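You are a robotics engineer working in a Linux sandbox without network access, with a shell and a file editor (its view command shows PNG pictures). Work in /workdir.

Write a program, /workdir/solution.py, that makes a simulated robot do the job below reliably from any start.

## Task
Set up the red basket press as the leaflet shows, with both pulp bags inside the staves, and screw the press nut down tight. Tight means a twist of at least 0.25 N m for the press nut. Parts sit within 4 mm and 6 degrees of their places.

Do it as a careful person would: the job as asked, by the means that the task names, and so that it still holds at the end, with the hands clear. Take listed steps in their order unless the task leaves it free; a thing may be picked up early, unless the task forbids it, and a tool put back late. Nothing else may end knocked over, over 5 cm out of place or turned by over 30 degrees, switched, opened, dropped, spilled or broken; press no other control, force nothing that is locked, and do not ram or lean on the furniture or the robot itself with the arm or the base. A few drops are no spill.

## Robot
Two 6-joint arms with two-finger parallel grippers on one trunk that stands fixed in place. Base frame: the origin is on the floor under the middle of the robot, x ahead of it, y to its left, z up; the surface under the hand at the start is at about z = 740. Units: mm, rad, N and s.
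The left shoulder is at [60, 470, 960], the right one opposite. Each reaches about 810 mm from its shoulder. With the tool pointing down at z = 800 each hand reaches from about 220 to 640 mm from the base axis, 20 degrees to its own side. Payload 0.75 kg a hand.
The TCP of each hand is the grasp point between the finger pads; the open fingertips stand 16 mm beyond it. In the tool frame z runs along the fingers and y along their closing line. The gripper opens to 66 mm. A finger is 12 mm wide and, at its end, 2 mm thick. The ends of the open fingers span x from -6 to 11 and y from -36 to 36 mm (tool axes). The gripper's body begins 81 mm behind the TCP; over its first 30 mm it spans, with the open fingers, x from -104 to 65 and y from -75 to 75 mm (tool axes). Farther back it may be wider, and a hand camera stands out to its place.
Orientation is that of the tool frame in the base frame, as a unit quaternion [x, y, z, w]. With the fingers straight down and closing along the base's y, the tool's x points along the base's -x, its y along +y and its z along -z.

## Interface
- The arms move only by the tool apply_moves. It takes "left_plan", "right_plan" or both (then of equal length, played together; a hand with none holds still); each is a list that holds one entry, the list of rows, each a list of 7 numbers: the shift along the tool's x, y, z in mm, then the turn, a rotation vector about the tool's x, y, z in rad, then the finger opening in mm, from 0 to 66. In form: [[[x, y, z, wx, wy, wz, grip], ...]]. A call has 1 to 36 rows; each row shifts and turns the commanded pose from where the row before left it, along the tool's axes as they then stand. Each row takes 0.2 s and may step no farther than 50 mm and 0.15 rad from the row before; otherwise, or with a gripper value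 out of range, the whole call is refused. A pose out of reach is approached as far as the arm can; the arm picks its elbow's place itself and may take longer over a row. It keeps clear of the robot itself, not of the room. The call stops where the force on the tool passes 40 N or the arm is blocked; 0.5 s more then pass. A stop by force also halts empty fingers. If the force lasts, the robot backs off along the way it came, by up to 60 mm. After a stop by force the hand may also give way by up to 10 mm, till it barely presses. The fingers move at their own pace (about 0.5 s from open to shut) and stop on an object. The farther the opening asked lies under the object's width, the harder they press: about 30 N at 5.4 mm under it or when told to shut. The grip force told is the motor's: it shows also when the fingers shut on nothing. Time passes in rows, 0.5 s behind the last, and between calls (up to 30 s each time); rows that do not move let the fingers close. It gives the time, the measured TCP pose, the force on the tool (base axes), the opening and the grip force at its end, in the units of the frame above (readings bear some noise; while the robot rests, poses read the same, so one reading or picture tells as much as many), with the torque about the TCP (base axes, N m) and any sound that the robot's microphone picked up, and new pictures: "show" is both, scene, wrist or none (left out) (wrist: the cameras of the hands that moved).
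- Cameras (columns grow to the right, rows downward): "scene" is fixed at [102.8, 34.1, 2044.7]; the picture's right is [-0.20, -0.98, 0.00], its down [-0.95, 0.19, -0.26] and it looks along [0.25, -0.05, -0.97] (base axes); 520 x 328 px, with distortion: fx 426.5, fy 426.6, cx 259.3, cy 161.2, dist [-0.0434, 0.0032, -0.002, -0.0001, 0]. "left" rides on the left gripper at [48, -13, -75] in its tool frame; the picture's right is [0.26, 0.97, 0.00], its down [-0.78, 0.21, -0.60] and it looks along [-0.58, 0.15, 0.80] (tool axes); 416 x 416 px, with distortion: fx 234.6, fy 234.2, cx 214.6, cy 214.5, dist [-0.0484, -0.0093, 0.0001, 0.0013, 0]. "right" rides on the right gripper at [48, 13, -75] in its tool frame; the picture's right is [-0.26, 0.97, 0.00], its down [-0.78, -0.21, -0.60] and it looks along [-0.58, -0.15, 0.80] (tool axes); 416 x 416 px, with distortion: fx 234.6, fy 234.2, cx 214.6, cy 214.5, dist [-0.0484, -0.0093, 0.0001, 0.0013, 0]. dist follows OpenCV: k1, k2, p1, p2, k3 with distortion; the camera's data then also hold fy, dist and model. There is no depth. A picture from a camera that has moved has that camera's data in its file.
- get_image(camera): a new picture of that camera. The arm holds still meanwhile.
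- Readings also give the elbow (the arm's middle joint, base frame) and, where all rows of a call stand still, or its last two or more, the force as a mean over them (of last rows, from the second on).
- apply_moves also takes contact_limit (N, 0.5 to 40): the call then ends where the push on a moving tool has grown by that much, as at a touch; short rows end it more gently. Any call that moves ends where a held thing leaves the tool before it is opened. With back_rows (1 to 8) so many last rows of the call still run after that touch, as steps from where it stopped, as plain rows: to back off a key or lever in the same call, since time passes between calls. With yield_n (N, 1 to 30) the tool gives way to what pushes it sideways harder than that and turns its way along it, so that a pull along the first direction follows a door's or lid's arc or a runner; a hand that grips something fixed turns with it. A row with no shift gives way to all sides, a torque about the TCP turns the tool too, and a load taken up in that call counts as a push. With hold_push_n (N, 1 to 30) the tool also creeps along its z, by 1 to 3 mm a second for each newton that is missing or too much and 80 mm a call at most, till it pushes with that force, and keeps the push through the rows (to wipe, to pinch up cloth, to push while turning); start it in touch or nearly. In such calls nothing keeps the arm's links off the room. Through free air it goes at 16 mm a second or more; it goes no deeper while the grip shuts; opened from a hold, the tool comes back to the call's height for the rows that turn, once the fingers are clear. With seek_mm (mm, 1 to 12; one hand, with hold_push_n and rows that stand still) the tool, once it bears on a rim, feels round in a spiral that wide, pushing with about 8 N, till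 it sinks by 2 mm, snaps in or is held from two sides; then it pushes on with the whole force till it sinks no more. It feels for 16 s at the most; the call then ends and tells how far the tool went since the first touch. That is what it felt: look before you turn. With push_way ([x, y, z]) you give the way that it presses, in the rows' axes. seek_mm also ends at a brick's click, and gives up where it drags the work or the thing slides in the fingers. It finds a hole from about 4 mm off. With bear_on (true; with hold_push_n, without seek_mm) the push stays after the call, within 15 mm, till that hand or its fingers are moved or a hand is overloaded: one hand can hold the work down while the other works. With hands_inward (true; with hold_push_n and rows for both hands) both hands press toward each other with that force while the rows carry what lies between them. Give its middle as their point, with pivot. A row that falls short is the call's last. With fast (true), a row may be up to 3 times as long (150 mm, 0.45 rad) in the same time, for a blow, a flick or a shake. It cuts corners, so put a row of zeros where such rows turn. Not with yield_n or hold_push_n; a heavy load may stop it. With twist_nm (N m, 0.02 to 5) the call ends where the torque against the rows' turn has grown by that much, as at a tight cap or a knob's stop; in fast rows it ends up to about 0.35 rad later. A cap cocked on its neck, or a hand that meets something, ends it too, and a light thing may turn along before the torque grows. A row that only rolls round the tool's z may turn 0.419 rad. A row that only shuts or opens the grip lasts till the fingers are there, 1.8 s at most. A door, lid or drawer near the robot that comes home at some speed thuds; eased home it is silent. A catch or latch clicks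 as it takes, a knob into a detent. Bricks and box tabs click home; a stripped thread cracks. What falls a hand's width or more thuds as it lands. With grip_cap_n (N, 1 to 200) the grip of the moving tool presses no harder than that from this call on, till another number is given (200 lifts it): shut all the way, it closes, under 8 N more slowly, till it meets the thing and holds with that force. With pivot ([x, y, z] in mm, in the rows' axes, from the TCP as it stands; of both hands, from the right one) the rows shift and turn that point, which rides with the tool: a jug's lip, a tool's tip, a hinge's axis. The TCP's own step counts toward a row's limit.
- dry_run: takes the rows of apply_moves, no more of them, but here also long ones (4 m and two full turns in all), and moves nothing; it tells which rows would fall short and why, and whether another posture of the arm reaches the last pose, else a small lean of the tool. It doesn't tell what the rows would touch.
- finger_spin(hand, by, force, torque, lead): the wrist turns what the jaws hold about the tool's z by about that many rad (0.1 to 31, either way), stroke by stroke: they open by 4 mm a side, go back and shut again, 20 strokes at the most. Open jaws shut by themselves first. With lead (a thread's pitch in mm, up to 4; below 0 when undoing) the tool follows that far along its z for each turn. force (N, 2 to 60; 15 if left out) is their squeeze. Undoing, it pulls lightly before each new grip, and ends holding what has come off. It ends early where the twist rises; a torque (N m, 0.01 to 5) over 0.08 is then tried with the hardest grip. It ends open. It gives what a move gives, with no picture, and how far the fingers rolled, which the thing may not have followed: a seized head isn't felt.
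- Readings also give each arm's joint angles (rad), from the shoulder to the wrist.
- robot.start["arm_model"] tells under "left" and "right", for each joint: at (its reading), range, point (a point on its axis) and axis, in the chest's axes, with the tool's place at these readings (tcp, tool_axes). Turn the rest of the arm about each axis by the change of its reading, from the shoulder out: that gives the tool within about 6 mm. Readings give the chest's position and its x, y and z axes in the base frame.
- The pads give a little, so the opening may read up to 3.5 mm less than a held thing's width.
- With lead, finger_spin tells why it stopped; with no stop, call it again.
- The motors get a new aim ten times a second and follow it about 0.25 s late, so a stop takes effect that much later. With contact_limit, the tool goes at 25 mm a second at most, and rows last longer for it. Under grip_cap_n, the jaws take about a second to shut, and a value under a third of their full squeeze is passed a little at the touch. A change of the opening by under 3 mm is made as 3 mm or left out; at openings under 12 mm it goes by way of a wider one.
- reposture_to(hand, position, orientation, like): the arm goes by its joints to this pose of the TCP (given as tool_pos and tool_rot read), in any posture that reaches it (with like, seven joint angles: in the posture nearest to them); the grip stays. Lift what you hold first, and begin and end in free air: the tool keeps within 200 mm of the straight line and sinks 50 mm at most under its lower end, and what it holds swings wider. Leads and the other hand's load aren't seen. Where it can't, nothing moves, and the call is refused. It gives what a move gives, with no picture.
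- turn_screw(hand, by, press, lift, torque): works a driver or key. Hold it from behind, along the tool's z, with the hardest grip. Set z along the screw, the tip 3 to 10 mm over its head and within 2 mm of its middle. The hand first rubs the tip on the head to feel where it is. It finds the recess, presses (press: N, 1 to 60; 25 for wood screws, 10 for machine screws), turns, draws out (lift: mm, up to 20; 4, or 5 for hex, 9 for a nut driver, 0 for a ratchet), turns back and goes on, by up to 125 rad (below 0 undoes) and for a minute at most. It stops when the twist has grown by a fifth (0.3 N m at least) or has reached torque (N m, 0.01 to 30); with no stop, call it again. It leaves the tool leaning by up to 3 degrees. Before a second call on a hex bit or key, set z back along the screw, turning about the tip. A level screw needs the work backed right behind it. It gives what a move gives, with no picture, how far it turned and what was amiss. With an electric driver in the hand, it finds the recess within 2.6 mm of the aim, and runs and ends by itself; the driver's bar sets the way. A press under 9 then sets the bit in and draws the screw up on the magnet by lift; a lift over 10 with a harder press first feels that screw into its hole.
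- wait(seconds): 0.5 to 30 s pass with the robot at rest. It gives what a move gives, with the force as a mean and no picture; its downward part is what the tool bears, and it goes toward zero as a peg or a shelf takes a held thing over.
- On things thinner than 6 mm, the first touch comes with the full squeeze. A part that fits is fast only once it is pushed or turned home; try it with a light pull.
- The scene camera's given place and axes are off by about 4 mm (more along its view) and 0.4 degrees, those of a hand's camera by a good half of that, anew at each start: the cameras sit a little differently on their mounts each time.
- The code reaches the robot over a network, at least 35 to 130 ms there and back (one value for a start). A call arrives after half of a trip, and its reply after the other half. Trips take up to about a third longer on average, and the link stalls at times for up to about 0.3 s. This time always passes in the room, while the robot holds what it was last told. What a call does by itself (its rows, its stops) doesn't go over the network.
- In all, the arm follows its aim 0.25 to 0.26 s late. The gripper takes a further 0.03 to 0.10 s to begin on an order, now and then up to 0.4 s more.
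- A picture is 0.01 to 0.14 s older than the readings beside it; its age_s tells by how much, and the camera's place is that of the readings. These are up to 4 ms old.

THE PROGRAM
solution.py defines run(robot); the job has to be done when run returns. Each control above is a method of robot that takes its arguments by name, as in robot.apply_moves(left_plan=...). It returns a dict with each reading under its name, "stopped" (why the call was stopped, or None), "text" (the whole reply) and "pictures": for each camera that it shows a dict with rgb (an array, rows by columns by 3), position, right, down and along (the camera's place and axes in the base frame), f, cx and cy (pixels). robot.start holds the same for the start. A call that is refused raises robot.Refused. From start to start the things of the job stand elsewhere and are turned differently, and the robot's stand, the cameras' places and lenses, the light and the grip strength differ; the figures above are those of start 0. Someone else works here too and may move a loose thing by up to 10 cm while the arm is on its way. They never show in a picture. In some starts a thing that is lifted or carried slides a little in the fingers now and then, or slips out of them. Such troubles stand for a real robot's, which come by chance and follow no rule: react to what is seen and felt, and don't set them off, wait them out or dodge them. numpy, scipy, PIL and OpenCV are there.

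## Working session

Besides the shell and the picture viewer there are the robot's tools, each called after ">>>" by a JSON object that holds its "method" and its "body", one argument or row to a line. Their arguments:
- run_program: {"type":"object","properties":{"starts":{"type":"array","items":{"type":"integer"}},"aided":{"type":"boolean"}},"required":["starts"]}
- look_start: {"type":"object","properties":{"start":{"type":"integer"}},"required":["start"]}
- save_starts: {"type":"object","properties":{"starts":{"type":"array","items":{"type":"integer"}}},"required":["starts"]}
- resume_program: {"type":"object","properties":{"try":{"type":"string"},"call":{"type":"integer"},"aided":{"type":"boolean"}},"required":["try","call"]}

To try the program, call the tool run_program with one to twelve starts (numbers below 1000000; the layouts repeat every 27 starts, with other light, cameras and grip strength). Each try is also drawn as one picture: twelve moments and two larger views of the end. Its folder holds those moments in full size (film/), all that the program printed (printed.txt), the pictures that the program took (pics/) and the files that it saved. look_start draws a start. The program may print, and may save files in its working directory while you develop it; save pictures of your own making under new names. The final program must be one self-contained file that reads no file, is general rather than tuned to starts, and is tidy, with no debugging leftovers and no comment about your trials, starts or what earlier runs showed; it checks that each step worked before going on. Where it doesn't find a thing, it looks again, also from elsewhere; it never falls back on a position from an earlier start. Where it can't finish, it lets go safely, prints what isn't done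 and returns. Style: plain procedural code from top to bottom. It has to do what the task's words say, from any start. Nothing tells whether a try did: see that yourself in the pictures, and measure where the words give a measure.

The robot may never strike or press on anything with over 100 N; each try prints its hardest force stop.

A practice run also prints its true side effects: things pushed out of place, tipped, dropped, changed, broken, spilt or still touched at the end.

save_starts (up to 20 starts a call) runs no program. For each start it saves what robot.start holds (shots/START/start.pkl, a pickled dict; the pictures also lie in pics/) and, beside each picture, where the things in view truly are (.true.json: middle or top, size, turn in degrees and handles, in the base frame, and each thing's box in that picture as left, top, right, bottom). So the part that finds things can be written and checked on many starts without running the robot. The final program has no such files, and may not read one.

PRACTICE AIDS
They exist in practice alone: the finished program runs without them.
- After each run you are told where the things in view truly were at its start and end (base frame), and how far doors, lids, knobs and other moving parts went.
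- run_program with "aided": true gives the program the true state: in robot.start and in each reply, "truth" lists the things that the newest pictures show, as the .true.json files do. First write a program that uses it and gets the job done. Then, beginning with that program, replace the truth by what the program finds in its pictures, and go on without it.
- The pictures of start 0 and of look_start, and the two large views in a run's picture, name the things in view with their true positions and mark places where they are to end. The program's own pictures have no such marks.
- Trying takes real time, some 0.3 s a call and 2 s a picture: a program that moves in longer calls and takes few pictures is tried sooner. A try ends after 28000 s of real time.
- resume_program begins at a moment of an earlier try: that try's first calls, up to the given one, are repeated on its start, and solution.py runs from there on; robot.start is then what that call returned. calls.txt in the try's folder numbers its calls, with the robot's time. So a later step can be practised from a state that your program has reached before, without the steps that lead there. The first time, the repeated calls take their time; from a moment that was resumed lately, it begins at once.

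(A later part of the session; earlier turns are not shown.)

```bash
cd /workdir; cat dev/mesh.py; cat dev/parts.py; cat dev/lib.py
```

```text
def tf(R=np.eye(3),p=(0,0,0)):
    T=np.eye(4);T[:3,:3]=R;T[:3,3]=p;return T
def at(x,y,z,yaw=0.): return tf(rz(yaw),(x,y,z))
def app(T,P): return np.asarray(P,float)@T[:3,:3].T+T[:3,3]
def inv(T): return tf(T[:3,:3].T,-T[:3,:3].T@T[:3,3])
def twist(v): return tf(Rot.from_rotvec(v[3:]).as_matrix(),v[:3])
def unit(v): return v/(np.linalg.norm(v,axis=-1,keepdims=True)+1e-12)
def loft(loops):
    """quads between successive closed loops (anticlockwise from above; up the outside, in over the top)"""
    L=np.array(loops,float);M=np.roll(L,-1,1)
    return np.stack([L[:-1],M[:-1],M[1:],L[1:]],2).reshape(-1,4,3)
def lathe(profile,n=32,phase=0.):
    a=np.arange(n)*2*np.pi/n+phase
    return loft([np.c_[r*np.cos(a),r*np.sin(a),np.full(n,z)] for r,z in profile])
def prism(poly,z0,z1):
    P=np.array(poly,float);c=P*0+P.mean(0);o=np.ones((len(P),1))
    return loft([np.c_[c,o*z0],np.c_[P,o*z0],np.c_[P,o*z1],np.c_[c,o*z1]])
def rect(a,b): return np.array([[a,b],[-a,b],[-a,-b],[a,-b]])/2
def box(a,b,z0,z1,x=0,y=0): return prism(rect(a,b)+[x,y],z0,z1)
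def ball(r,n=12): return lathe([(r*np.sin(t),-r*np.cos(t)) for t in np.linspace(0,np.pi,n//2+1)],n)
def normals(Q): return unit(np.cross(Q[:,2]-Q[:,0],Q[:,3]-Q[:,1]))
def mesh(*parts):
    """parts: (quads, colour[, weight of its edges])"""
    Q=np.concatenate([p[0] for p in parts]);N=normals(Q)
    C=np.concatenate([np.tile(np.array(p[1],float),(len(p[0]),1)) for p in parts])
    W=np.concatenate([np.full(len(p[0]),p[2] if len(p)>2 else 1.) for p in parts])
    seen={}
    for f,q in enumerate(np.round(Q+1e-4,2)):
        for k in range(4):
            a,b=tuple(q[k]),tuple(q[(k+1)%4])
            if a!=b: seen.setdefault((min(a,b),max(a,b)),[]).append((f,k))
    E=np.array([(v[0][0],v[0][1],v[-1][0]) for v in seen.values()])
    dot=(N[E[:,0]]*N[E[:,2]]).sum(1);lone=E[:,0]==E[:,2]
    keep=((dot<.9999)|lone)&(np.maximum(W[E[:,0]],W[E[:,2]])>0)
    return dict(Q=Q,N=N,C=C,E=E[keep],sharp=((dot<.75)|lone)[keep],W=np.maximum(W[E[:,0]],W[E[:,2]])[keep])
TABLE=740.
WOOD=np.array([150,118,85.])
def cast(eye,d,Q,C):
    """depth, colour and face met by the rays d from eye"""
    N=normals(Q);V=Q-eye;off=(N*V[:,0]).sum(1);idx=np.flatnonzero(off<0)
    t=np.where(d[:,2]<-1e-3,(TABLE-eye[2])/np.minimum(d[:,2],-1e-3),3000.);face=np.full(len(d),-1)
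    if len(idx):
        V=V[idx];S=np.cross(np.roll(V,-1,1),V).astype(np.float32)
        for a in range(0,len(d),4000):
            D=d[a:a+4000].astype(np.float32)
            hit=(D@S[:,0].T>=0)&(D@S[:,2].T>=0)
            i,j=np.nonzero(hit)
            ok=((D[i]*S[j,1]).sum(1)>=0)&((D[i]*S[j,3]).sum(1)>=0);i,j=i[ok]+a,idx[j[ok]]
            s=off[j]/np.minimum((d[i]*N[j]).sum(1),-1e-9)
            o=np.argsort(-s);i,j,s=i[o],j[o],s[o];ok=s<t[i]
            t[i[ok]]=s[ok];face[i[ok]]=j[ok]
    up=N[face,2:]
    col=np.where(face[:,None]<0,WOOD,C[face]*(.66+.34*up))
    return t,col,face
def pin(c,X):
    x=X[...,0]/X[...,2];y=X[...,1]/X[...,2];k1,k2,p1,p2,k3=c['dist'];r2=np.minimum(x*x+y*y,2.2);g=1+r2*(k1+r2*(k2+r2*k3))
    return np.stack([c['f']*(x*g+2*p1*x*y+p2*(r2+2*x*x))+c['cx'],c['fy']*(y*g+p1*(r2+2*y*y)+2*p2*x*y)+c['cy']],-1)
def proj(c,Tc,P): return pin(c,(P-Tc[:3,3])@Tc[:3,:3])
def camT(c): return tf(camR(c),c['position'])
def scene(things):
    return np.concatenate([app(T,m['Q']) for m,T in things]),np.concatenate([m['C'] for m,T in things])
def edge_points(m,e,t):
    f,k=m['E'][e,0],m['E'][e,1];a=m['Q'][f,k];b=m['Q'][f,(k+1)%4]
    return a+(b-a)*t[:,None],unit(b-a)
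def samples(c,Tc,m,T,world,gap=3.):
    eye=Tc[:3,3];le=app(inv(T),eye);E=m['E']
    a=m['Q'][E[:,0],E[:,1]];b=m['Q'][E[:,0],(E[:,1]+1)%4]
    f1=((le-a)*m['N'][E[:,0]]).sum(1)>0;f2=((le-a)*m['N'][E[:,2]]).sum(1)>0
    use=np.where(m['sharp'],f1|f2,f1!=f2)
    mid=unit((a+b)/2-le);dist=np.linalg.norm((a+b)/2-le,axis=1)
    ln=np.linalg.norm(np.cross(b-a,mid),axis=1)/dist*c['f']/gap
    n=np.diff(np.r_[0,np.floor(np.cumsum(ln*use)+.5)]).astype(int)
    e=np.repeat(np.arange(len(E)),n);t=(np.arange(n.sum())-np.repeat(np.cumsum(n)-n,n)+.5)/n[e]
    P,D=edge_points(m,e,t);X=(app(T,P)-eye)@Tc[:3,:3];uv=pin(c,X);H,W=c['rgb'].shape[:2]
    ok=(X[:,2]>10)&(uv>3).all(1)&(uv<[W-4,H-4]).all(1)
    e,t,P,D,uv=e[ok],t[ok],P[ok],D[ok],uv[ok]
    if not len(e): return None
    Pw=app(T,P);v=Pw-eye;dist=np.linalg.norm(v,axis=1);v=v/dist[:,None]
    side=unit(np.cross(v,D@T[:3,:3].T))
    tg=unit(proj(c,Tc,app(T,P+D*.2))-uv);nr=np.c_[-tg[:,1],tg[:,0]]
    side*=np.sign(((proj(c,Tc,Pw+side*.2)-uv)*nr).sum(1))[:,None]
    k=len(e);px=1/c['f']
    dep,col,_=cast(eye,unit(np.concatenate([v+side*px*s for s in(-.15,.15,-1.3,1.3)])),*world)
    dep=dep.reshape(4,k);col=np.log(col.reshape(4,k,3)+20)
    step=col[3]-col[2]
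    ok=(np.minimum(dep[0],dep[1])>dist-2.5-dist*.004)&(np.linalg.norm(step,axis=1)>.12)&(np.linalg.norm(col[1]-col[0]-step,axis=1)<.4)
    return dict(e=e[ok],t=t[ok],P=P[ok],uv=uv[ok],n=nr[ok],step=step[ok],w=m['W'][e[ok]],dist=dist[ok])
GAMMA=2.2
def profiles(c,s,reach):
    """edge evidence along each sample's normal, every half pixel"""
    if 'soft' not in c: c['soft']=cv2.GaussianBlur(((c['rgb'].astype(np.float32)+8)/263)**GAMMA,(0,0),.5)
    o=np.arange(-reach-.5,reach+.51,.5);tg=np.c_[s['n'][:,1],-s['n'][:,0]]
    I=0
    for k in(-1,0,1):
        G=((s['uv']+k*tg)[:,None]+o[None,:,None]*s['n'][:,None]).astype(np.float32)
        I=I+cv2.remap(c['soft'],G[...,0],G[...,1],cv2.INTER_CUBIC,borderMode=cv2.BORDER_REPLICATE)/3
    g=I[:,2:]-I[:,:-2];level=I.mean(1,keepdims=True)+.02
    local=(cv2.blur(I,(9,1))[:,1:-1]+.02)
    g=g/level/GAMMA
    along=(g*unit(s['step'])[:,None]).sum(2);size=np.linalg.norm(g,axis=2)
    return o[1:-1],np.maximum(along,.3*size),(level/local).mean(2)
def peaks(o,S,gain,k=4):
    a,b,c=S[:,:-2],S[:,1:-1],S[:,2:];h=np.where((b>=a)&(b>c),b,0)*gain[:,1:-1]
    j=np.argsort(-h,1)[:,:k];i=np.arange(len(S))[:,None]
    return o[1:-1][j]+.25*(a-c)[i,j]/np.minimum((a-2*b+c)[i,j],-1e-9)*(h[i,j]>0),h[i,j]
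def match(pos,h,pred,sig):
    """soft choice among the peaks: offset and weight"""
    like=(h*h/(h*h+.12**2))*np.sqrt(h/(h.max(1,keepdims=True)+1e-9))*np.exp(-.5*((pos-pred[:,None])/np.reshape(sig,(-1,1)))**2)
    tot=like.sum(1)
    return (like*pos).sum(1)/(tot+1e-12),tot/(tot+.15)
def render(c,Tc,world):
    H,W=c['rgb'].shape[:2];uv=np.stack(np.meshgrid(np.arange(W),np.arange(H)),-1).reshape(-1,2)
    return cast(Tc[:3,3],unit(rays(c,uv,Tc[:3,:3])),*world)[1].reshape(H,W,3).clip(0,255).astype(np.uint8)
def overlay(c,pts,sc=3,crop=None):
    im=cv2.resize(c['rgb'],None,fx=sc,fy=sc,interpolation=cv2.INTER_CUBIC)
    for uv,col in pts:
        for u in uv: cv2.circle(im,(int((u[0]+.5)*sc*8-4),int((u[1]+.5)*sc*8-4)),7,col,-1,cv2.LINE_AA,3)
    if crop: x,y,w,h=crop;im=im[y*sc:(y+h)*sc,x*sc:(x+w)*sc]
    return im[::-1,::-1] if c['rgb'].shape[0]==c['rgb'].shape[1] else im
def shift_search(c,s,reach,blur=1.2,step=2):
    """the picture shift at which the samples lie best on edges"""
    key=('grad',blur)
    if key not in c:
        I=cv2.GaussianBlur(c['rgb'].astype(np.float32),(0,0),blur);lv=cv2.GaussianBlur(I,(0,0),2.)+20
        g=np.stack(np.gradient(I,axis=(1,0)),2)/lv[:,:,None]
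        c[key]=np.pad(g,((80,80),(80,80),(0,0),(0,0))).reshape(g.shape[0]+160,g.shape[1]+160,6)
    G=c[key];k=slice(None,None,max(1,len(s['uv'])//250));uv=np.round(s['uv'][k]).astype(int)+80
    W=(s['n'][k][:,:,None]*unit(s['step'][k])[:,None]).reshape(-1,6).astype(np.float32);r=int(min(reach,78))//step*step
    S=0
    for (u,v),w,ww in zip(uv,W,s['w'][k]):
        S=S+ww*np.tanh(np.maximum(G[v-r:v+r+1:step,u-r:u+r+1:step]@w,0)/.1)
    S=S/s['w'][k].sum();i,j=np.unravel_index(S.argmax(),S.shape)
    return np.array([j*step-r,i*step-r]),S.max()
RED=(185,72,62);DARKRED=(120,50,48);HOLE=(45,10,8);OAK=(205,140,60);PINE=(225,175,115);IRON=(75,70,72);WALNUT=(105,62,42);BRASS=(215,155,40);CLOTH=(225,205,160);STEEL=(230,225,220)
DIM=dict(Rt=95.9,wt=3.1,ht=45.3,hb=28.5,hf=30.,ao=65.5,ai=47.8,hr=56.,rs=56.5,sw=22.2,st=10.8,rib=9.,hrib=42.,rsp=5.8,hs=192.,rb=117.,hbolt=7.,
  hi=53.6,hub=20.,hp=14.,ph=6.7,bl=84.,bw=32.,bh=24.,bho=7.5,wr=20.,wz=16.,wh=6.,who=7.,sa=50.,sh=8.,nr=15.,nh=24.,nho=6.5,na=26.,nz=16.,nb=7.5,nn=4.5,
  rl=229.,rw=155.,rh=30.,rt=8.,rr=31.)
def base_mesh(D):
    k=1/np.cos(np.pi/12);h=D['hr'];t=np.tan(np.pi/12)
    up=lambda P,z:np.c_[P,np.full(len(P),z)]
    hole=rect(D['st'],D['sw'])+[D['rs'],0]
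    cell=np.array([[D['ao'],D['ao']*t],[D['ai'],D['ai']*t],[D['ai'],-D['ai']*t],[D['ao'],-D['ao']*t]])
    around=lambda Q,n:np.concatenate([Q@rz(2*np.pi*i/n).T for i in range(n)])
    return mesh((lathe([(D['Rt'],D['hb']),(D['Rt'],D['ht']),(D['Rt']-D['wt'],D['ht']),(D['Rt']-D['wt'],D['hf'])],48),RED),
      (lathe([(D['Rt']-D['wt'],D['hf']),(0,D['hf'])],48),(150,75,72),0),
      (lathe([(D['ao']*k,D['hf']),(D['ao']*k,h)],12,np.pi/12),RED),(lathe([(D['ai']*k,h),(D['ai']*k,D['hf'])],12,np.pi/12),RED),
      (around(loft([up(cell,h),up(hole,h)]),12),RED),(around(loft([up(hole,h),up(hole,D['hf'])]),12),HOLE),
      (box(D['rib'],2*D['ai'],D['hf'],D['hrib']),RED,.3),
      (lathe([(D['rsp'],D['hrib']),(D['rsp'],D['hs']),(0,D['hs'])],24),STEEL,.5),
      (around(lathe([(6,4),(6,D['hbolt']),(0,D['hbolt'])],12)+[D['rb'],0,0],3),STEEL,.3),
      (around(lathe([(14,0),(14,4),(0,4)],16)+[D['rb'],0,0],3),DARKRED,0))
def hoop_mesh(D): return mesh((lathe([(68,0),(68,22),(D['hi'],22),(D['hi'],19)],48),IRON),(lathe([(D['hi'],19),(62,19),(62,0),(68,0)],48),(40,38,40),0))
def plate_mesh(D): return mesh((lathe([(D['ph'],0),(45,0),(45,D['hp']),(D['hub'],D['hp']),(D['hub'],50),(D['ph'],50)],36),PINE),(lathe([(D['ph'],50),(D['ph'],0)],36),(70,40,15)))
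def stave_mesh(D): return mesh((box(10,21,0,110),OAK))
def bag_mesh(D):
    R=D.get('br',45.2);x0=R-37;a=np.linspace(-1,1,17)*np.arccos(x0/R)
    return mesh((prism(np.c_[R*np.cos(a)-x0-18.5,R*np.sin(a)],0,70),CLOTH))
def block_mesh(D):
    return mesh((box(D['bw'],D['bl'],0,D['bh']),(125,78,58)),(lathe([(D['bho'],D['bh']+.05),(0,D['bh']+.05)],20),(30,18,12)))
def washer_mesh(D): return mesh((lathe([(D['who'],0),(D['wr'],0),(D['wr'],D['wh']),(D['who'],D['wh'])],32),BRASS),(lathe([(D['who'],D['wh']),(D['who'],0)],32),(80,50,10)))
def stand_mesh(D): return mesh((box(D['sa'],D['sa'],0,D['sh']),WALNUT),(lathe([(11,D['sh']),(11,D['wz']),(0,D['wz'])],12),WALNUT,0))
def nut_mesh(D):
    arm=np.concatenate([ball(D['nb'],16)+[D['na'],0,0],lathe([(D['nn'],D['nr']-1),(D['nn'],D['na'])],12)@ry(np.pi/2).T])+[0,0,D['nz']]
    return mesh((lathe([(D['nho'],0),(D['nr'],0),(D['nr'],D['nh']),(D['nho'],D['nh'])],24),RED),(lathe([(D['nho'],D['nh']),(D['nho'],0)],24),HOLE),
      (np.concatenate([arm@rz(i*np.pi/2).T for i in range(4)]),(165,55,45)))
def rack_mesh(D):
    return mesh((box(D['rl'],D['rw'],0,D['rt']),WALNUT,.3),*[(box(D['rr'],D['rw'],D['rt'],D['rh'],x=66*(i-1.5)),WALNUT,.3) for i in range(4)])
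def finger_quads(gap,F=None):
    F=F or {}
    out=[]
    for s in(1,-1):
        L=[]
        for z,x0,x1,y0,y1 in((-80,-32,36,0,34),(-20,-12,16,0,16),(18,-7,12,-1,5)):
            P=rect(x1-x0,y1-y0)+[(x0+x1)/2,s*(gap/2+(y0+y1)/2)];L.append(np.c_[P,np.full(4,z)])
        out.append(loft(L))
    return np.concatenate(out)
import pickle,json,sys,time,glob
from PIL import Image
for _f in('kin','mesh','parts'): exec(open(f'/workdir/dev/{_f}.py').read())
np.set_printoptions(precision=2,suppress=True,linewidth=170)
def pose(r,h): return tf(Rot.from_quat(r[h+'_tool_rot']).as_matrix(),r[h+'_tool_pos'])
def tile(ims,cols,out='/workdir/tmp/m.png'):
    h=max(i.shape[0] for i in ims);w=max(i.shape[1] for i in ims);W=np.zeros((h*((len(ims)+cols-1)//cols),w*min(cols,len(ims)),3),np.uint8)
    for k,i in enumerate(ims): W[k//cols*h:k//cols*h+i.shape[0],k%cols*w:k%cols*w+i.shape[1]]=i
    Image.fromarray(W).save(out)
```

```bash
cd /workdir; cat dev/ba.py; cat dev/ex.py; cat dev/e4.py; cat dev/crop.py dev/mont.py
```

```text
exec(open('/workdir/dev/lib.py').read())
FING=mesh((finger_quads(66),(30,30,35)))
def objT(o): return at(o[0],o[1],TABLE+o[2],o[3])
def world(M,O,v,fing=True):
    th=[(M[o['m']],objT(o['x'])) for o in O]
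    if v.get('tool') is not None: th.append((FING,v['T']@v['tool']))
    return scene(th)
def coarse(M,O,v,reach,use):
    for rr in(reach,8):
        w=world(M,O,v);Ps=[];Us=[];Ws=[]
        for o in O:
            if o['m'] not in use: continue
            s=samples(v['c'],v['T'],M[o['m']],objT(o['x']),w)
            if s is None or len(s['e'])<(60 if o['m']!='stave' else 30): continue
            d,sc=shift_search(v['c'],s,rr)
            if sc>.38:
                k=np.random.choice(len(s['e']),20);Ps.append(app(objT(o['x']),s['P'][k]));Us.append(s['uv'][k]+d);Ws.append(np.full(20,sc**2*min(3,len(s['e'])/150)))
        if not Ps: return
        P,U,W=map(np.concatenate,(Ps,Us,Ws))
        from scipy.optimize import least_squares
        f=lambda x:np.r_[((proj(v['c'],v['T']@twist(x),P)-U)*W[:,None]).ravel()/4,x/[10,10,10,.06,.06,.06]]
        v['T']=v['T']@twist(least_squares(f,np.zeros(6),loss='soft_l1',x_scale=[10,10,10,.06,.06,.06]).x)
def adjust(D,O,V,free,sig,reach,mk,iters=4):
    M={k:f(D) for k,f in mk.items()};dM={}
    for p in free:
        for k,f in mk.items():
            m=f({**D,p:D[p]+.003})
            if np.abs(m['Q']-M[k]['Q']).max()>1e-6: dM[p,k]=dict(M[k],Q=m['Q'])
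    n=len(free)+4*len(O)+6*len(V);obs=[]
    for iv,v in enumerate(V):
        w=world(M,O,v);v['pts']=[]
        for io,o in enumerate(O):
            T=objT(o['x']);s=samples(v['c'],v['T'],M[o['m']],T,w,2.5)
            if s is None or len(s['e'])<12: continue
            f=lambda Tc,T,P:((proj(v['c'],Tc,app(T,P))-s['uv'])*s['n']).sum(1)
            idx=[];J=[]
            for ip,p in enumerate(free):
                if (p,o['m']) in dM: idx.append(ip);J.append(f(v['T'],T,edge_points(dM[p,o['m']],s['e'],s['t'])[0])/.003)
            for k in range(4): idx.append(len(free)+4*io+k);J.append(f(v['T'],objT(o['x']+np.eye(4)[k]*1e-4),s['P'])/1e-4)
            for k in range(6): idx.append(len(free)+4*len(O)+6*iv+k);J.append(f(v['T']@twist(np.eye(6)[k]*1e-4),T,s['P'])/1e-4)
            obs.append((np.array(idx),np.array(J).T,*peaks(*profiles(v['c'],s,reach)),s['w'],v,o));v['pts'].append(s['uv'])
    pr=np.r_[np.full(len(free),1/3.**2),np.concatenate([1/o['sd']**2 for o in O]),np.concatenate([1/v['sd']**2 for v in V])]
    x0=np.r_[np.zeros(len(free)),np.concatenate([o['x0']-o['x'] for o in O]),np.concatenate([np.r_[(d:=inv(v['T'])@v['T0'])[:3,3],Rot.from_matrix(d[:3,:3]).as_rotvec()] for v in V])]
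    x=np.zeros(n)
    for it in range(iters):
        H=np.diag(pr);g=pr*x0
        for v in V: v['q']=[]
        for idx,J,pos,h,ww,v,o in obs:
            pred=J@x[idx];m,w=match(pos,h,pred,sig);v['q'].append((o['m'],len(w),w.mean(),np.sqrt(np.average((m-pred)**2,weights=w+1e-9))));w=w*ww/sig**2/3
            H[np.ix_(idx,idx)]+=J.T@(J*w[:,None]);g[idx]+=J.T@(w*m)
        x=np.linalg.solve(H,g)
    for i,p in enumerate(free): D[p]+=x[i]
    for i,o in enumerate(O): o['x']=o['x']+x[len(free)+4*i:][:4]
    for i,v in enumerate(V): v['T']=v['T']@twist(x[len(free)+4*len(O)+6*i:][:6]);k=len(free)+4*len(O)+6*i;v['H']=H[k:k+6,k:k+6]
    return np.sqrt(np.diag(np.linalg.inv(H)))
def obj(m,x,y,z=0,yaw=0,sd=(.4,.4,.05,.01)): return dict(m=m,x=np.array([x,y,z,yaw],float),x0=np.array([x,y,z,yaw],float),sd=np.array(sd,float))
def from_truth(tr):
    O=[]
    for t in tr:
        m=t['name'].split()[-1];O.append(obj(m,*t['centre'][:2],t['foot_top_z'][0]-740,np.radians(t['yaw']+90),(.4,.4,.05,.01) if m!='bag' else (2,2,.05,.02)))
    return O
def views(L):
    V=[]
    for r in L:
        for h,c in r.get('pictures',{}).items():
            V.append(dict(c=c,h=h,r=r,T=camT(c),T0=camT(c),tool=inv(camT(c))@pose(r,h) if h!='scene' else None,sd=np.array([12,12,12,.07,.07,.07] if h!='scene' else [4,4,6,.006,.006,.006])))
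    return V
MK=dict(base=base_mesh,hoop=hoop_mesh,plate=plate_mesh,stave=stave_mesh,bag=bag_mesh,block=block_mesh,washer=washer_mesh,stand=stand_mesh,nut=nut_mesh,rack=rack_mesh)
import pickle, json, time, os
np.set_printoptions(precision=2,suppress=True,linewidth=170)
def pose(r, h):
    return np.array(r[h+'_tool_pos'],float), Rot.from_quat(r[h+'_tool_rot']).as_matrix()
def tool(head,tilt,spin=0.):
    """fingers lean by tilt toward heading head; spin about the fingers"""
    return rz(np.radians(head))@ry(-np.radians(tilt))@np.diag([-1.,1,-1])@rz(np.radians(spin))
CAMP={'left':np.array([48.,-13,-75]),'right':np.array([48.,13,-75])}
CAMA={'left':np.array([-.58,.15,.80]),'right':np.array([-.58,-.15,.80])}
class X:
    def __init__(s,robot):
        s.robot=robot;s.r=robot.start;s.log=[]
        s.cur={h:pose(s.r,h) for h in('left','right')};s.q={h:joints(s.r,h) for h in s.cur};s.grip={h:66. for h in s.cur}
    def path(s,h,poses,grip=None,**k):
        if grip is not None: s.grip[h]=grip
        rows=[];p0,R0=s.cur[h]
        for p,R in poses:
            rows.append([*map(float,R0.T@(p-p0)),*map(float,Rot.from_matrix(R0.T@R).as_rotvec()),float(s.grip[h])]);p0,R0=p,R
            q=ik(h,p,R,s.q[h]);assert q is not None,(p,'out of reach');assert (q>LO).all() and (q<HI).all(),q
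            s.q[h]=q
        show=k.pop('show',None)
        while rows:
            kk=dict(k)
            if len(rows)<=36 and show: kk['show']=show
            s.r=s.robot.apply_moves(**{h+'_plan':[rows[:36]]},**kk);rows=rows[36:]
        s.cur[h]=(p0,R0);s.r['cmd']=(h,p0,R0,s.q[h].copy());s.log.append(s.r)
        return s.r
    def go(s,h,p,R,grip=None,step=40,hold=0,**k):
        p=np.array(p,float);p0,R0=s.cur[h];rv=Rot.from_matrix(R0.T@R).as_rotvec()
        n=max(1,int(np.ceil(max(np.linalg.norm(p-p0)/step,np.linalg.norm(rv)/.14))))
        return s.path(h,[(p0+(p-p0)*t,R0@Rot.from_rotvec(rv*t).as_matrix()) for t in list(np.arange(1,n+1)/n)+[1]*hold],grip,**k)
    def goq(s,h,q,grip=None,hold=0,**k):
        q0=s.q[h];n=1
        while True:
            P=[fk(h,q0+(q-q0)*i/n) for i in range(n+1)]
            if all(np.linalg.norm(a[0]-b[0])<45 and Rot.from_matrix(a[1].T@b[1]).magnitude()<.14 for a,b in zip(P,P[1:])): break
            n+=1
        return s.path(h,P[1:]+P[-1:]*hold,grip,**k)
    def look(s,h,target,dist,head,tilt,spin=0,**k):
        R=tool(head,tilt,spin);p=np.array(target)-R@(CAMA[h]*dist+CAMP[h])
        q=ik(h,p,R,s.q[h])
        if q is None or (q<LO).any() or (q>HI).any(): print('unreachable',h,target,p,q);return
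        print('look',h,p)
        return s.goq(h,q,show=k.pop('show','wrist'),hold=1,**k)
    def rep(s,tag=''):
        h,p,R,q=s.r['cmd'];pp,RR=pose(s.r,h)
        print(tag,'dp',pp-p,'dq',(joints(s.r,h)-q)*1000,'F',np.array(s.r[h+'_ft_force']),s.r['stopped'] or '')
    def save(s): pickle.dump([s.robot.start]+s.log,open('log.pkl','wb'))
def run(robot):
    x=X(robot);rng=np.random.default_rng(1)
    tr=robot.start['truth'];hoop=[t for t in tr if 'hoop' in t['name']][0]['centre']
    B=np.array([480,hoop[1]+170,790.])
    park={'left':ik('left',np.array([330,480,1080.]),tool(0,10)),'right':ik('right',np.array([330,-480,1080.]),tool(0,10))}
    for h,o in(('right','left'),('left','right')):
        x.goq(o,park[o]);x.goq(h,park[h],show='both')
        psi=np.degrees(np.arctan2(*(B-SHOULDER[h])[[1,0]]));n=0
        while n<44:
            R=tool(psi+rng.uniform(-60,60),rng.uniform(-10,55),rng.uniform(-40,40) if n<30 else rng.uniform(-170,170))
            p=B+rng.uniform(-50,50,3)*[1,1,.3]-R@(CAMA[h]*rng.uniform(220,430)+CAMP[h])
            q=ik(h,p,R,x.q[h])
            if q is None or (q<LO+.1).any() or (q>HI-.1).any() or q[2]<.45 or np.abs(q-x.q[h]).max()>2.5: continue
            H=np.array([[0,0,16],[65,0,-80],[-104,0,-100],[0,75,-81],[0,-75,-81]])
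            ok=True
            for t in np.linspace(0,1,12):
                pp,RR=fk(h,x.q[h]+(q-x.q[h])*t);W=H@RR.T+pp
                near=np.linalg.norm(W[:,:2]-B[:2],axis=1).min()<110
                ok&=W[:,2].min()>(965 if near else 895) and W[:,0].max()<620 and W[:,0].min()>200
            if not ok: continue
            x.goq(h,q,grip=[66,66,40,20,10,0][n%6],show='wrist',hold=2);n+=1
            if n%8==0:
                for j in(0,1,3,5):
                    d=np.eye(6)[j]*(.04 if j<2 else .15)*(-1 if j==1 else rng.choice([-1,1]))
                    if (q+d>LO).all() and (q+d<HI).all(): x.goq(h,q+d);x.goq(h,q,show='wrist',hold=2)
    h='left';x.goq(h,ik(h,np.array([450,200,1000.]),tool(-35,35)),hold=2)
    p,R=x.cur[h]
    for ax in range(3):
        print('shift',ax)
        for i in range(16):
            p=p+np.eye(3)[ax]*.5;r=x.go(h,p,R);print(pose(r,h)[0]-p,np.degrees(Rot.from_matrix(R.T@pose(r,h)[1]).as_rotvec()),(joints(r,h)-x.q[h])*1000)
    print('turn')
    for i in range(16):
        R=R@ry(.002);r=x.go(h,p,R);print(pose(r,h)[0]-p,np.degrees(Rot.from_matrix(R.T@pose(r,h)[1]).as_rotvec()),(joints(r,h)-x.q[h])*1000)
    x.save()
import sys
from PIL import Image
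# usage: out cols scale file:x0,y0,w,h ... (coords in the 180-degree-rotated picture)
out,cols,sc=sys.argv[1],int(sys.argv[2]),float(sys.argv[3]);ims=[]
for a in sys.argv[4:]:
    f,b=a.split(':');x,y,w,h=map(int,b.split(','));im=Image.open(f).convert('RGB')
    if im.size[0]==im.size[1]: im=im.rotate(180)
    ims.append(im.crop((x,y,x+w,y+h)).resize((int(w*sc),int(h*sc)),Image.BICUBIC))
w=max(i.size[0] for i in ims);h=max(i.size[1] for i in ims)
W=Image.new('RGB',(w*min(cols,len(ims)),h*((len(ims)+cols-1)//cols)))
for i,im in enumerate(ims): W.paste(im,((i%cols)*w,(i//cols)*h))
W.save(out)
import sys,glob
from PIL import Image, ImageDraw
def mont(files,out,cols=4,size=None,rot=True):
    ims=[]
    for f in files:
        im=Image.open(f).convert('RGB')
        if rot and im.size[0]==im.size[1]: im=im.rotate(180)
        if size: im=im.resize((size,int(size*im.size[1]/im.size[0])),Image.LANCZOS)
        ImageDraw.Draw(im).text((3,3),f.split('/')[-1],fill=(255,255,0))
        ims.append(im)
    w=max(i.size[0] for i in ims);h=max(i.size[1] for i in ims)
    W=Image.new('RGB',(w*min(cols,len(ims)),h*((len(ims)+cols-1)//cols)))
    for i,im in enumerate(ims): W.paste(im,((i%cols)*w,(i//cols)*h))
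    W.save(out)
if __name__=='__main__':
    mont(sys.argv[4:],sys.argv[1],int(sys.argv[2]),int(sys.argv[3]) or None)
```

View /workdir/start0/pics/000_scene.png

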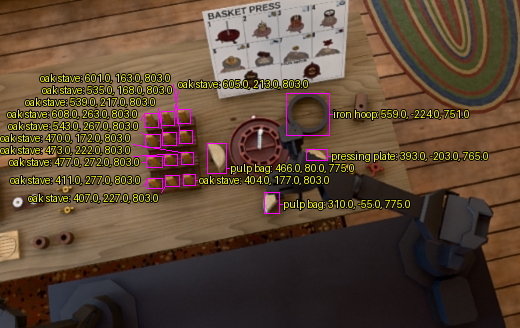

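```bash
cd /workdir; ls runs/006_start11 runs/006_start11/pics runs/004_start0/pics; python dev/mont.py tmp/m.png 5 380 runs/006_start11/pics/*.png; ls shots/0 shots/0/pics; cat shots/0/pics/*scene.true.json | head -c 3000
```

```text
runs/004_start0/pics:
000_left.json
000_left.png
000_right.json
000_right.png
000_scene.json
000_scene.png
001_right.json
001_right.png
002_right.json
002_right.png
003_right.json
003_right.png
004_right.json
004_right.png
006_right.json
006_right.png
007_right.json
007_right.png
008_right.json
008_right.png
009_right.json
009_right.png
011_right.json
011_right.png
012_right.json
012_right.png
013_right.json
013_right.png
014_right.json
014_right.png
016_right.json
016_right.png
016_scene.json
016_scene.png

runs/006_start11:
calls.txt
film
film.png
log.pkl
pics
printed.txt
solution.py

runs/006_start11/pics:
000_left.json
000_left.png
000_right.json
000_right.png
000_scene.json
000_scene.png
006_right.json
006_right.png
008_right.json
008_right.png
009_right.json
009_right.png
010_right.json
010_right.png
011_right.json
011_right.png
013_right.json
013_right.png
014_right.json
014_right.png
015_right.json
015_right.png
017_right.json
017_right.png
018_right.json
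018_right.png
019_right.json
019_right.png
021_right.json
021_right.png
022_right.json
022_right.png
023_right.json
023_right.png
025_right.json
025_right.png
026_right.json
026_right.png
027_right.json
027_right.png
028_right.json
028_right.png
030_right.json
030_right.png
031_left.json
031_left.png
032_left.json
032_left.png
034_left.json
034_left.png
035_left.json
035_left.png
036_left.json
036_left.png
038_left.json
038_left.png
040_right.json
040_right.png
040_scene.json
040_scene.png
041_right.json
041_right.png
shots/0:
pics
start.pkl

shots/0/pics:
000_left.json
000_left.png
000_left.true.json
000_right.json
000_right.png
000_right.true.json
000_scene.json
000_scene.png
000_scene.true.json
{"time_s": 0.0, "things": [{"name": "oak stave", "centre": [411.0, 277.0, 803.0], "size": [21.0, 10.0, 110.0], "yaw": -94.0, "tilt": 0, "foot_top_z": [748.0, 858.0], "box": [147, 178, 162, 188]}, {"name": "oak stave", "centre": [407.0, 227.0, 803.0], "size": [21.0, 10.0, 110.0], "yaw": -94.0, "tilt": 0, "foot_top_z": [748.0, 858.0], "box": [165, 175, 179, 186]}, {"name": "oak stave", "centre": [404.0, 177.0, 803.0], "size": [21.0, 10.0, 110.0], "yaw": -94.0, "tilt": 0, "foot_top_z": [748.0, 858.0], "box": [183, 174, 195, 185]}, {"name": "oak stave", "centre": [477.0, 272.0, 803.0], "size": [21.0, 10.0, 110.0], "yaw": -94.0, "tilt": 0, "foot_top_z": [748.0, 858.0], "box": [146, 156, 162, 167]}, {"name": "oak stave", "centre": [473.0, 222.0, 803.0], "size": [21.0, 10.0, 110.0], "yaw": -94.0, "tilt": 0, "foot_top_z": [748.0, 858.0], "box": [164, 154, 177, 165]}, {"name": "oak stave", "centre": [470.0, 172.0, 803.0], "size": [21.0, 10.0, 110.0], "yaw": -94.0, "tilt": 0, "foot_top_z": [748.0, 858.0], "box": [181, 152, 193, 164]}, {"name": "oak stave", "centre": [543.0, 267.0, 803.0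], "size": [21.0, 10.0, 110.0], "yaw": -94.0, "tilt": 0, "foot_top_z": [748.0, 858.0], "box": [145, 134, 160, 147]}, {"name": "oak stave", "centre": [539.0, 217.0, 803.0], "size": [21.0, 10.0, 110.0], "yaw": -94.0, "tilt": 0, "foot_top_z": [748.0, 858.0], "box": [162, 132, 176, 145]}, {"name": "oak stave", "centre": [535.0, 168.0, 803.0], "size": [21.0, 10.0, 110.0], "yaw": -94.0, "tilt": 0, "foot_top_z": [748.0, 858.0], "box": [179, 130, 192, 143]}, {"name": "oak stave", "centre": [608.0, 263.0, 803.0], "size": [21.0, 10.0, 110.0], "yaw": -94.0, "tilt": 0, "foot_top_z": [748.0, 858.0], "box": [144, 113, 158, 127]}, {"name": "oak stave", "centre": [605.0, 213.0, 803.0], "size": [21.0, 10.0, 110.0], "yaw": -94.0, "tilt": 0, "foot_top_z": [748.0, 858.0], "box": [161, 111, 174, 125]}, {"name": "oak stave", "centre": [601.0, 163.0, 803.0], "size": [21.0, 10.0, 110.0], "yaw": -94.0, "tilt": 0, "foot_top_z": [748.0, 858.0], "box": [177, 109, 190, 123]}, {"name": "pulp bag", "centre": [466.0, 80.0, 775.0], "size": [89.0, 37.0, 70.0], "yaw": -166.0, "tilt": 0, "foot_top_z": [740.0, 810.0], "box": [207, 143, 226, 173]}, {"name": "pulp bag", "centre": [310.0, -55.0, 775.0], "size": [89.0, 37.0, 70.0], "yaw": -52.0, "tilt": 0, "foot_top_z": [740.0, 810.0], "box": [264, 192, 279, 213]}, {"name": "iron hoop", "centre": [559.0, -224.0, 751.0], "size": [136.0, 136.0, 22.0], "yaw": 7.0, "tilt": 0, "foot_top_z": [740.0, 762.0], "box": [286, 93, 329, 135]}, {"name": "pressing plate", "centre": [393.0, -203.0, 765.0], "size": [90.0, 90.0, 50.0], "yaw": 99.0, "tilt": 0, "foot_top_z": [740.0, 790.0], "box": [306, 149, 327, 160]}]}
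```

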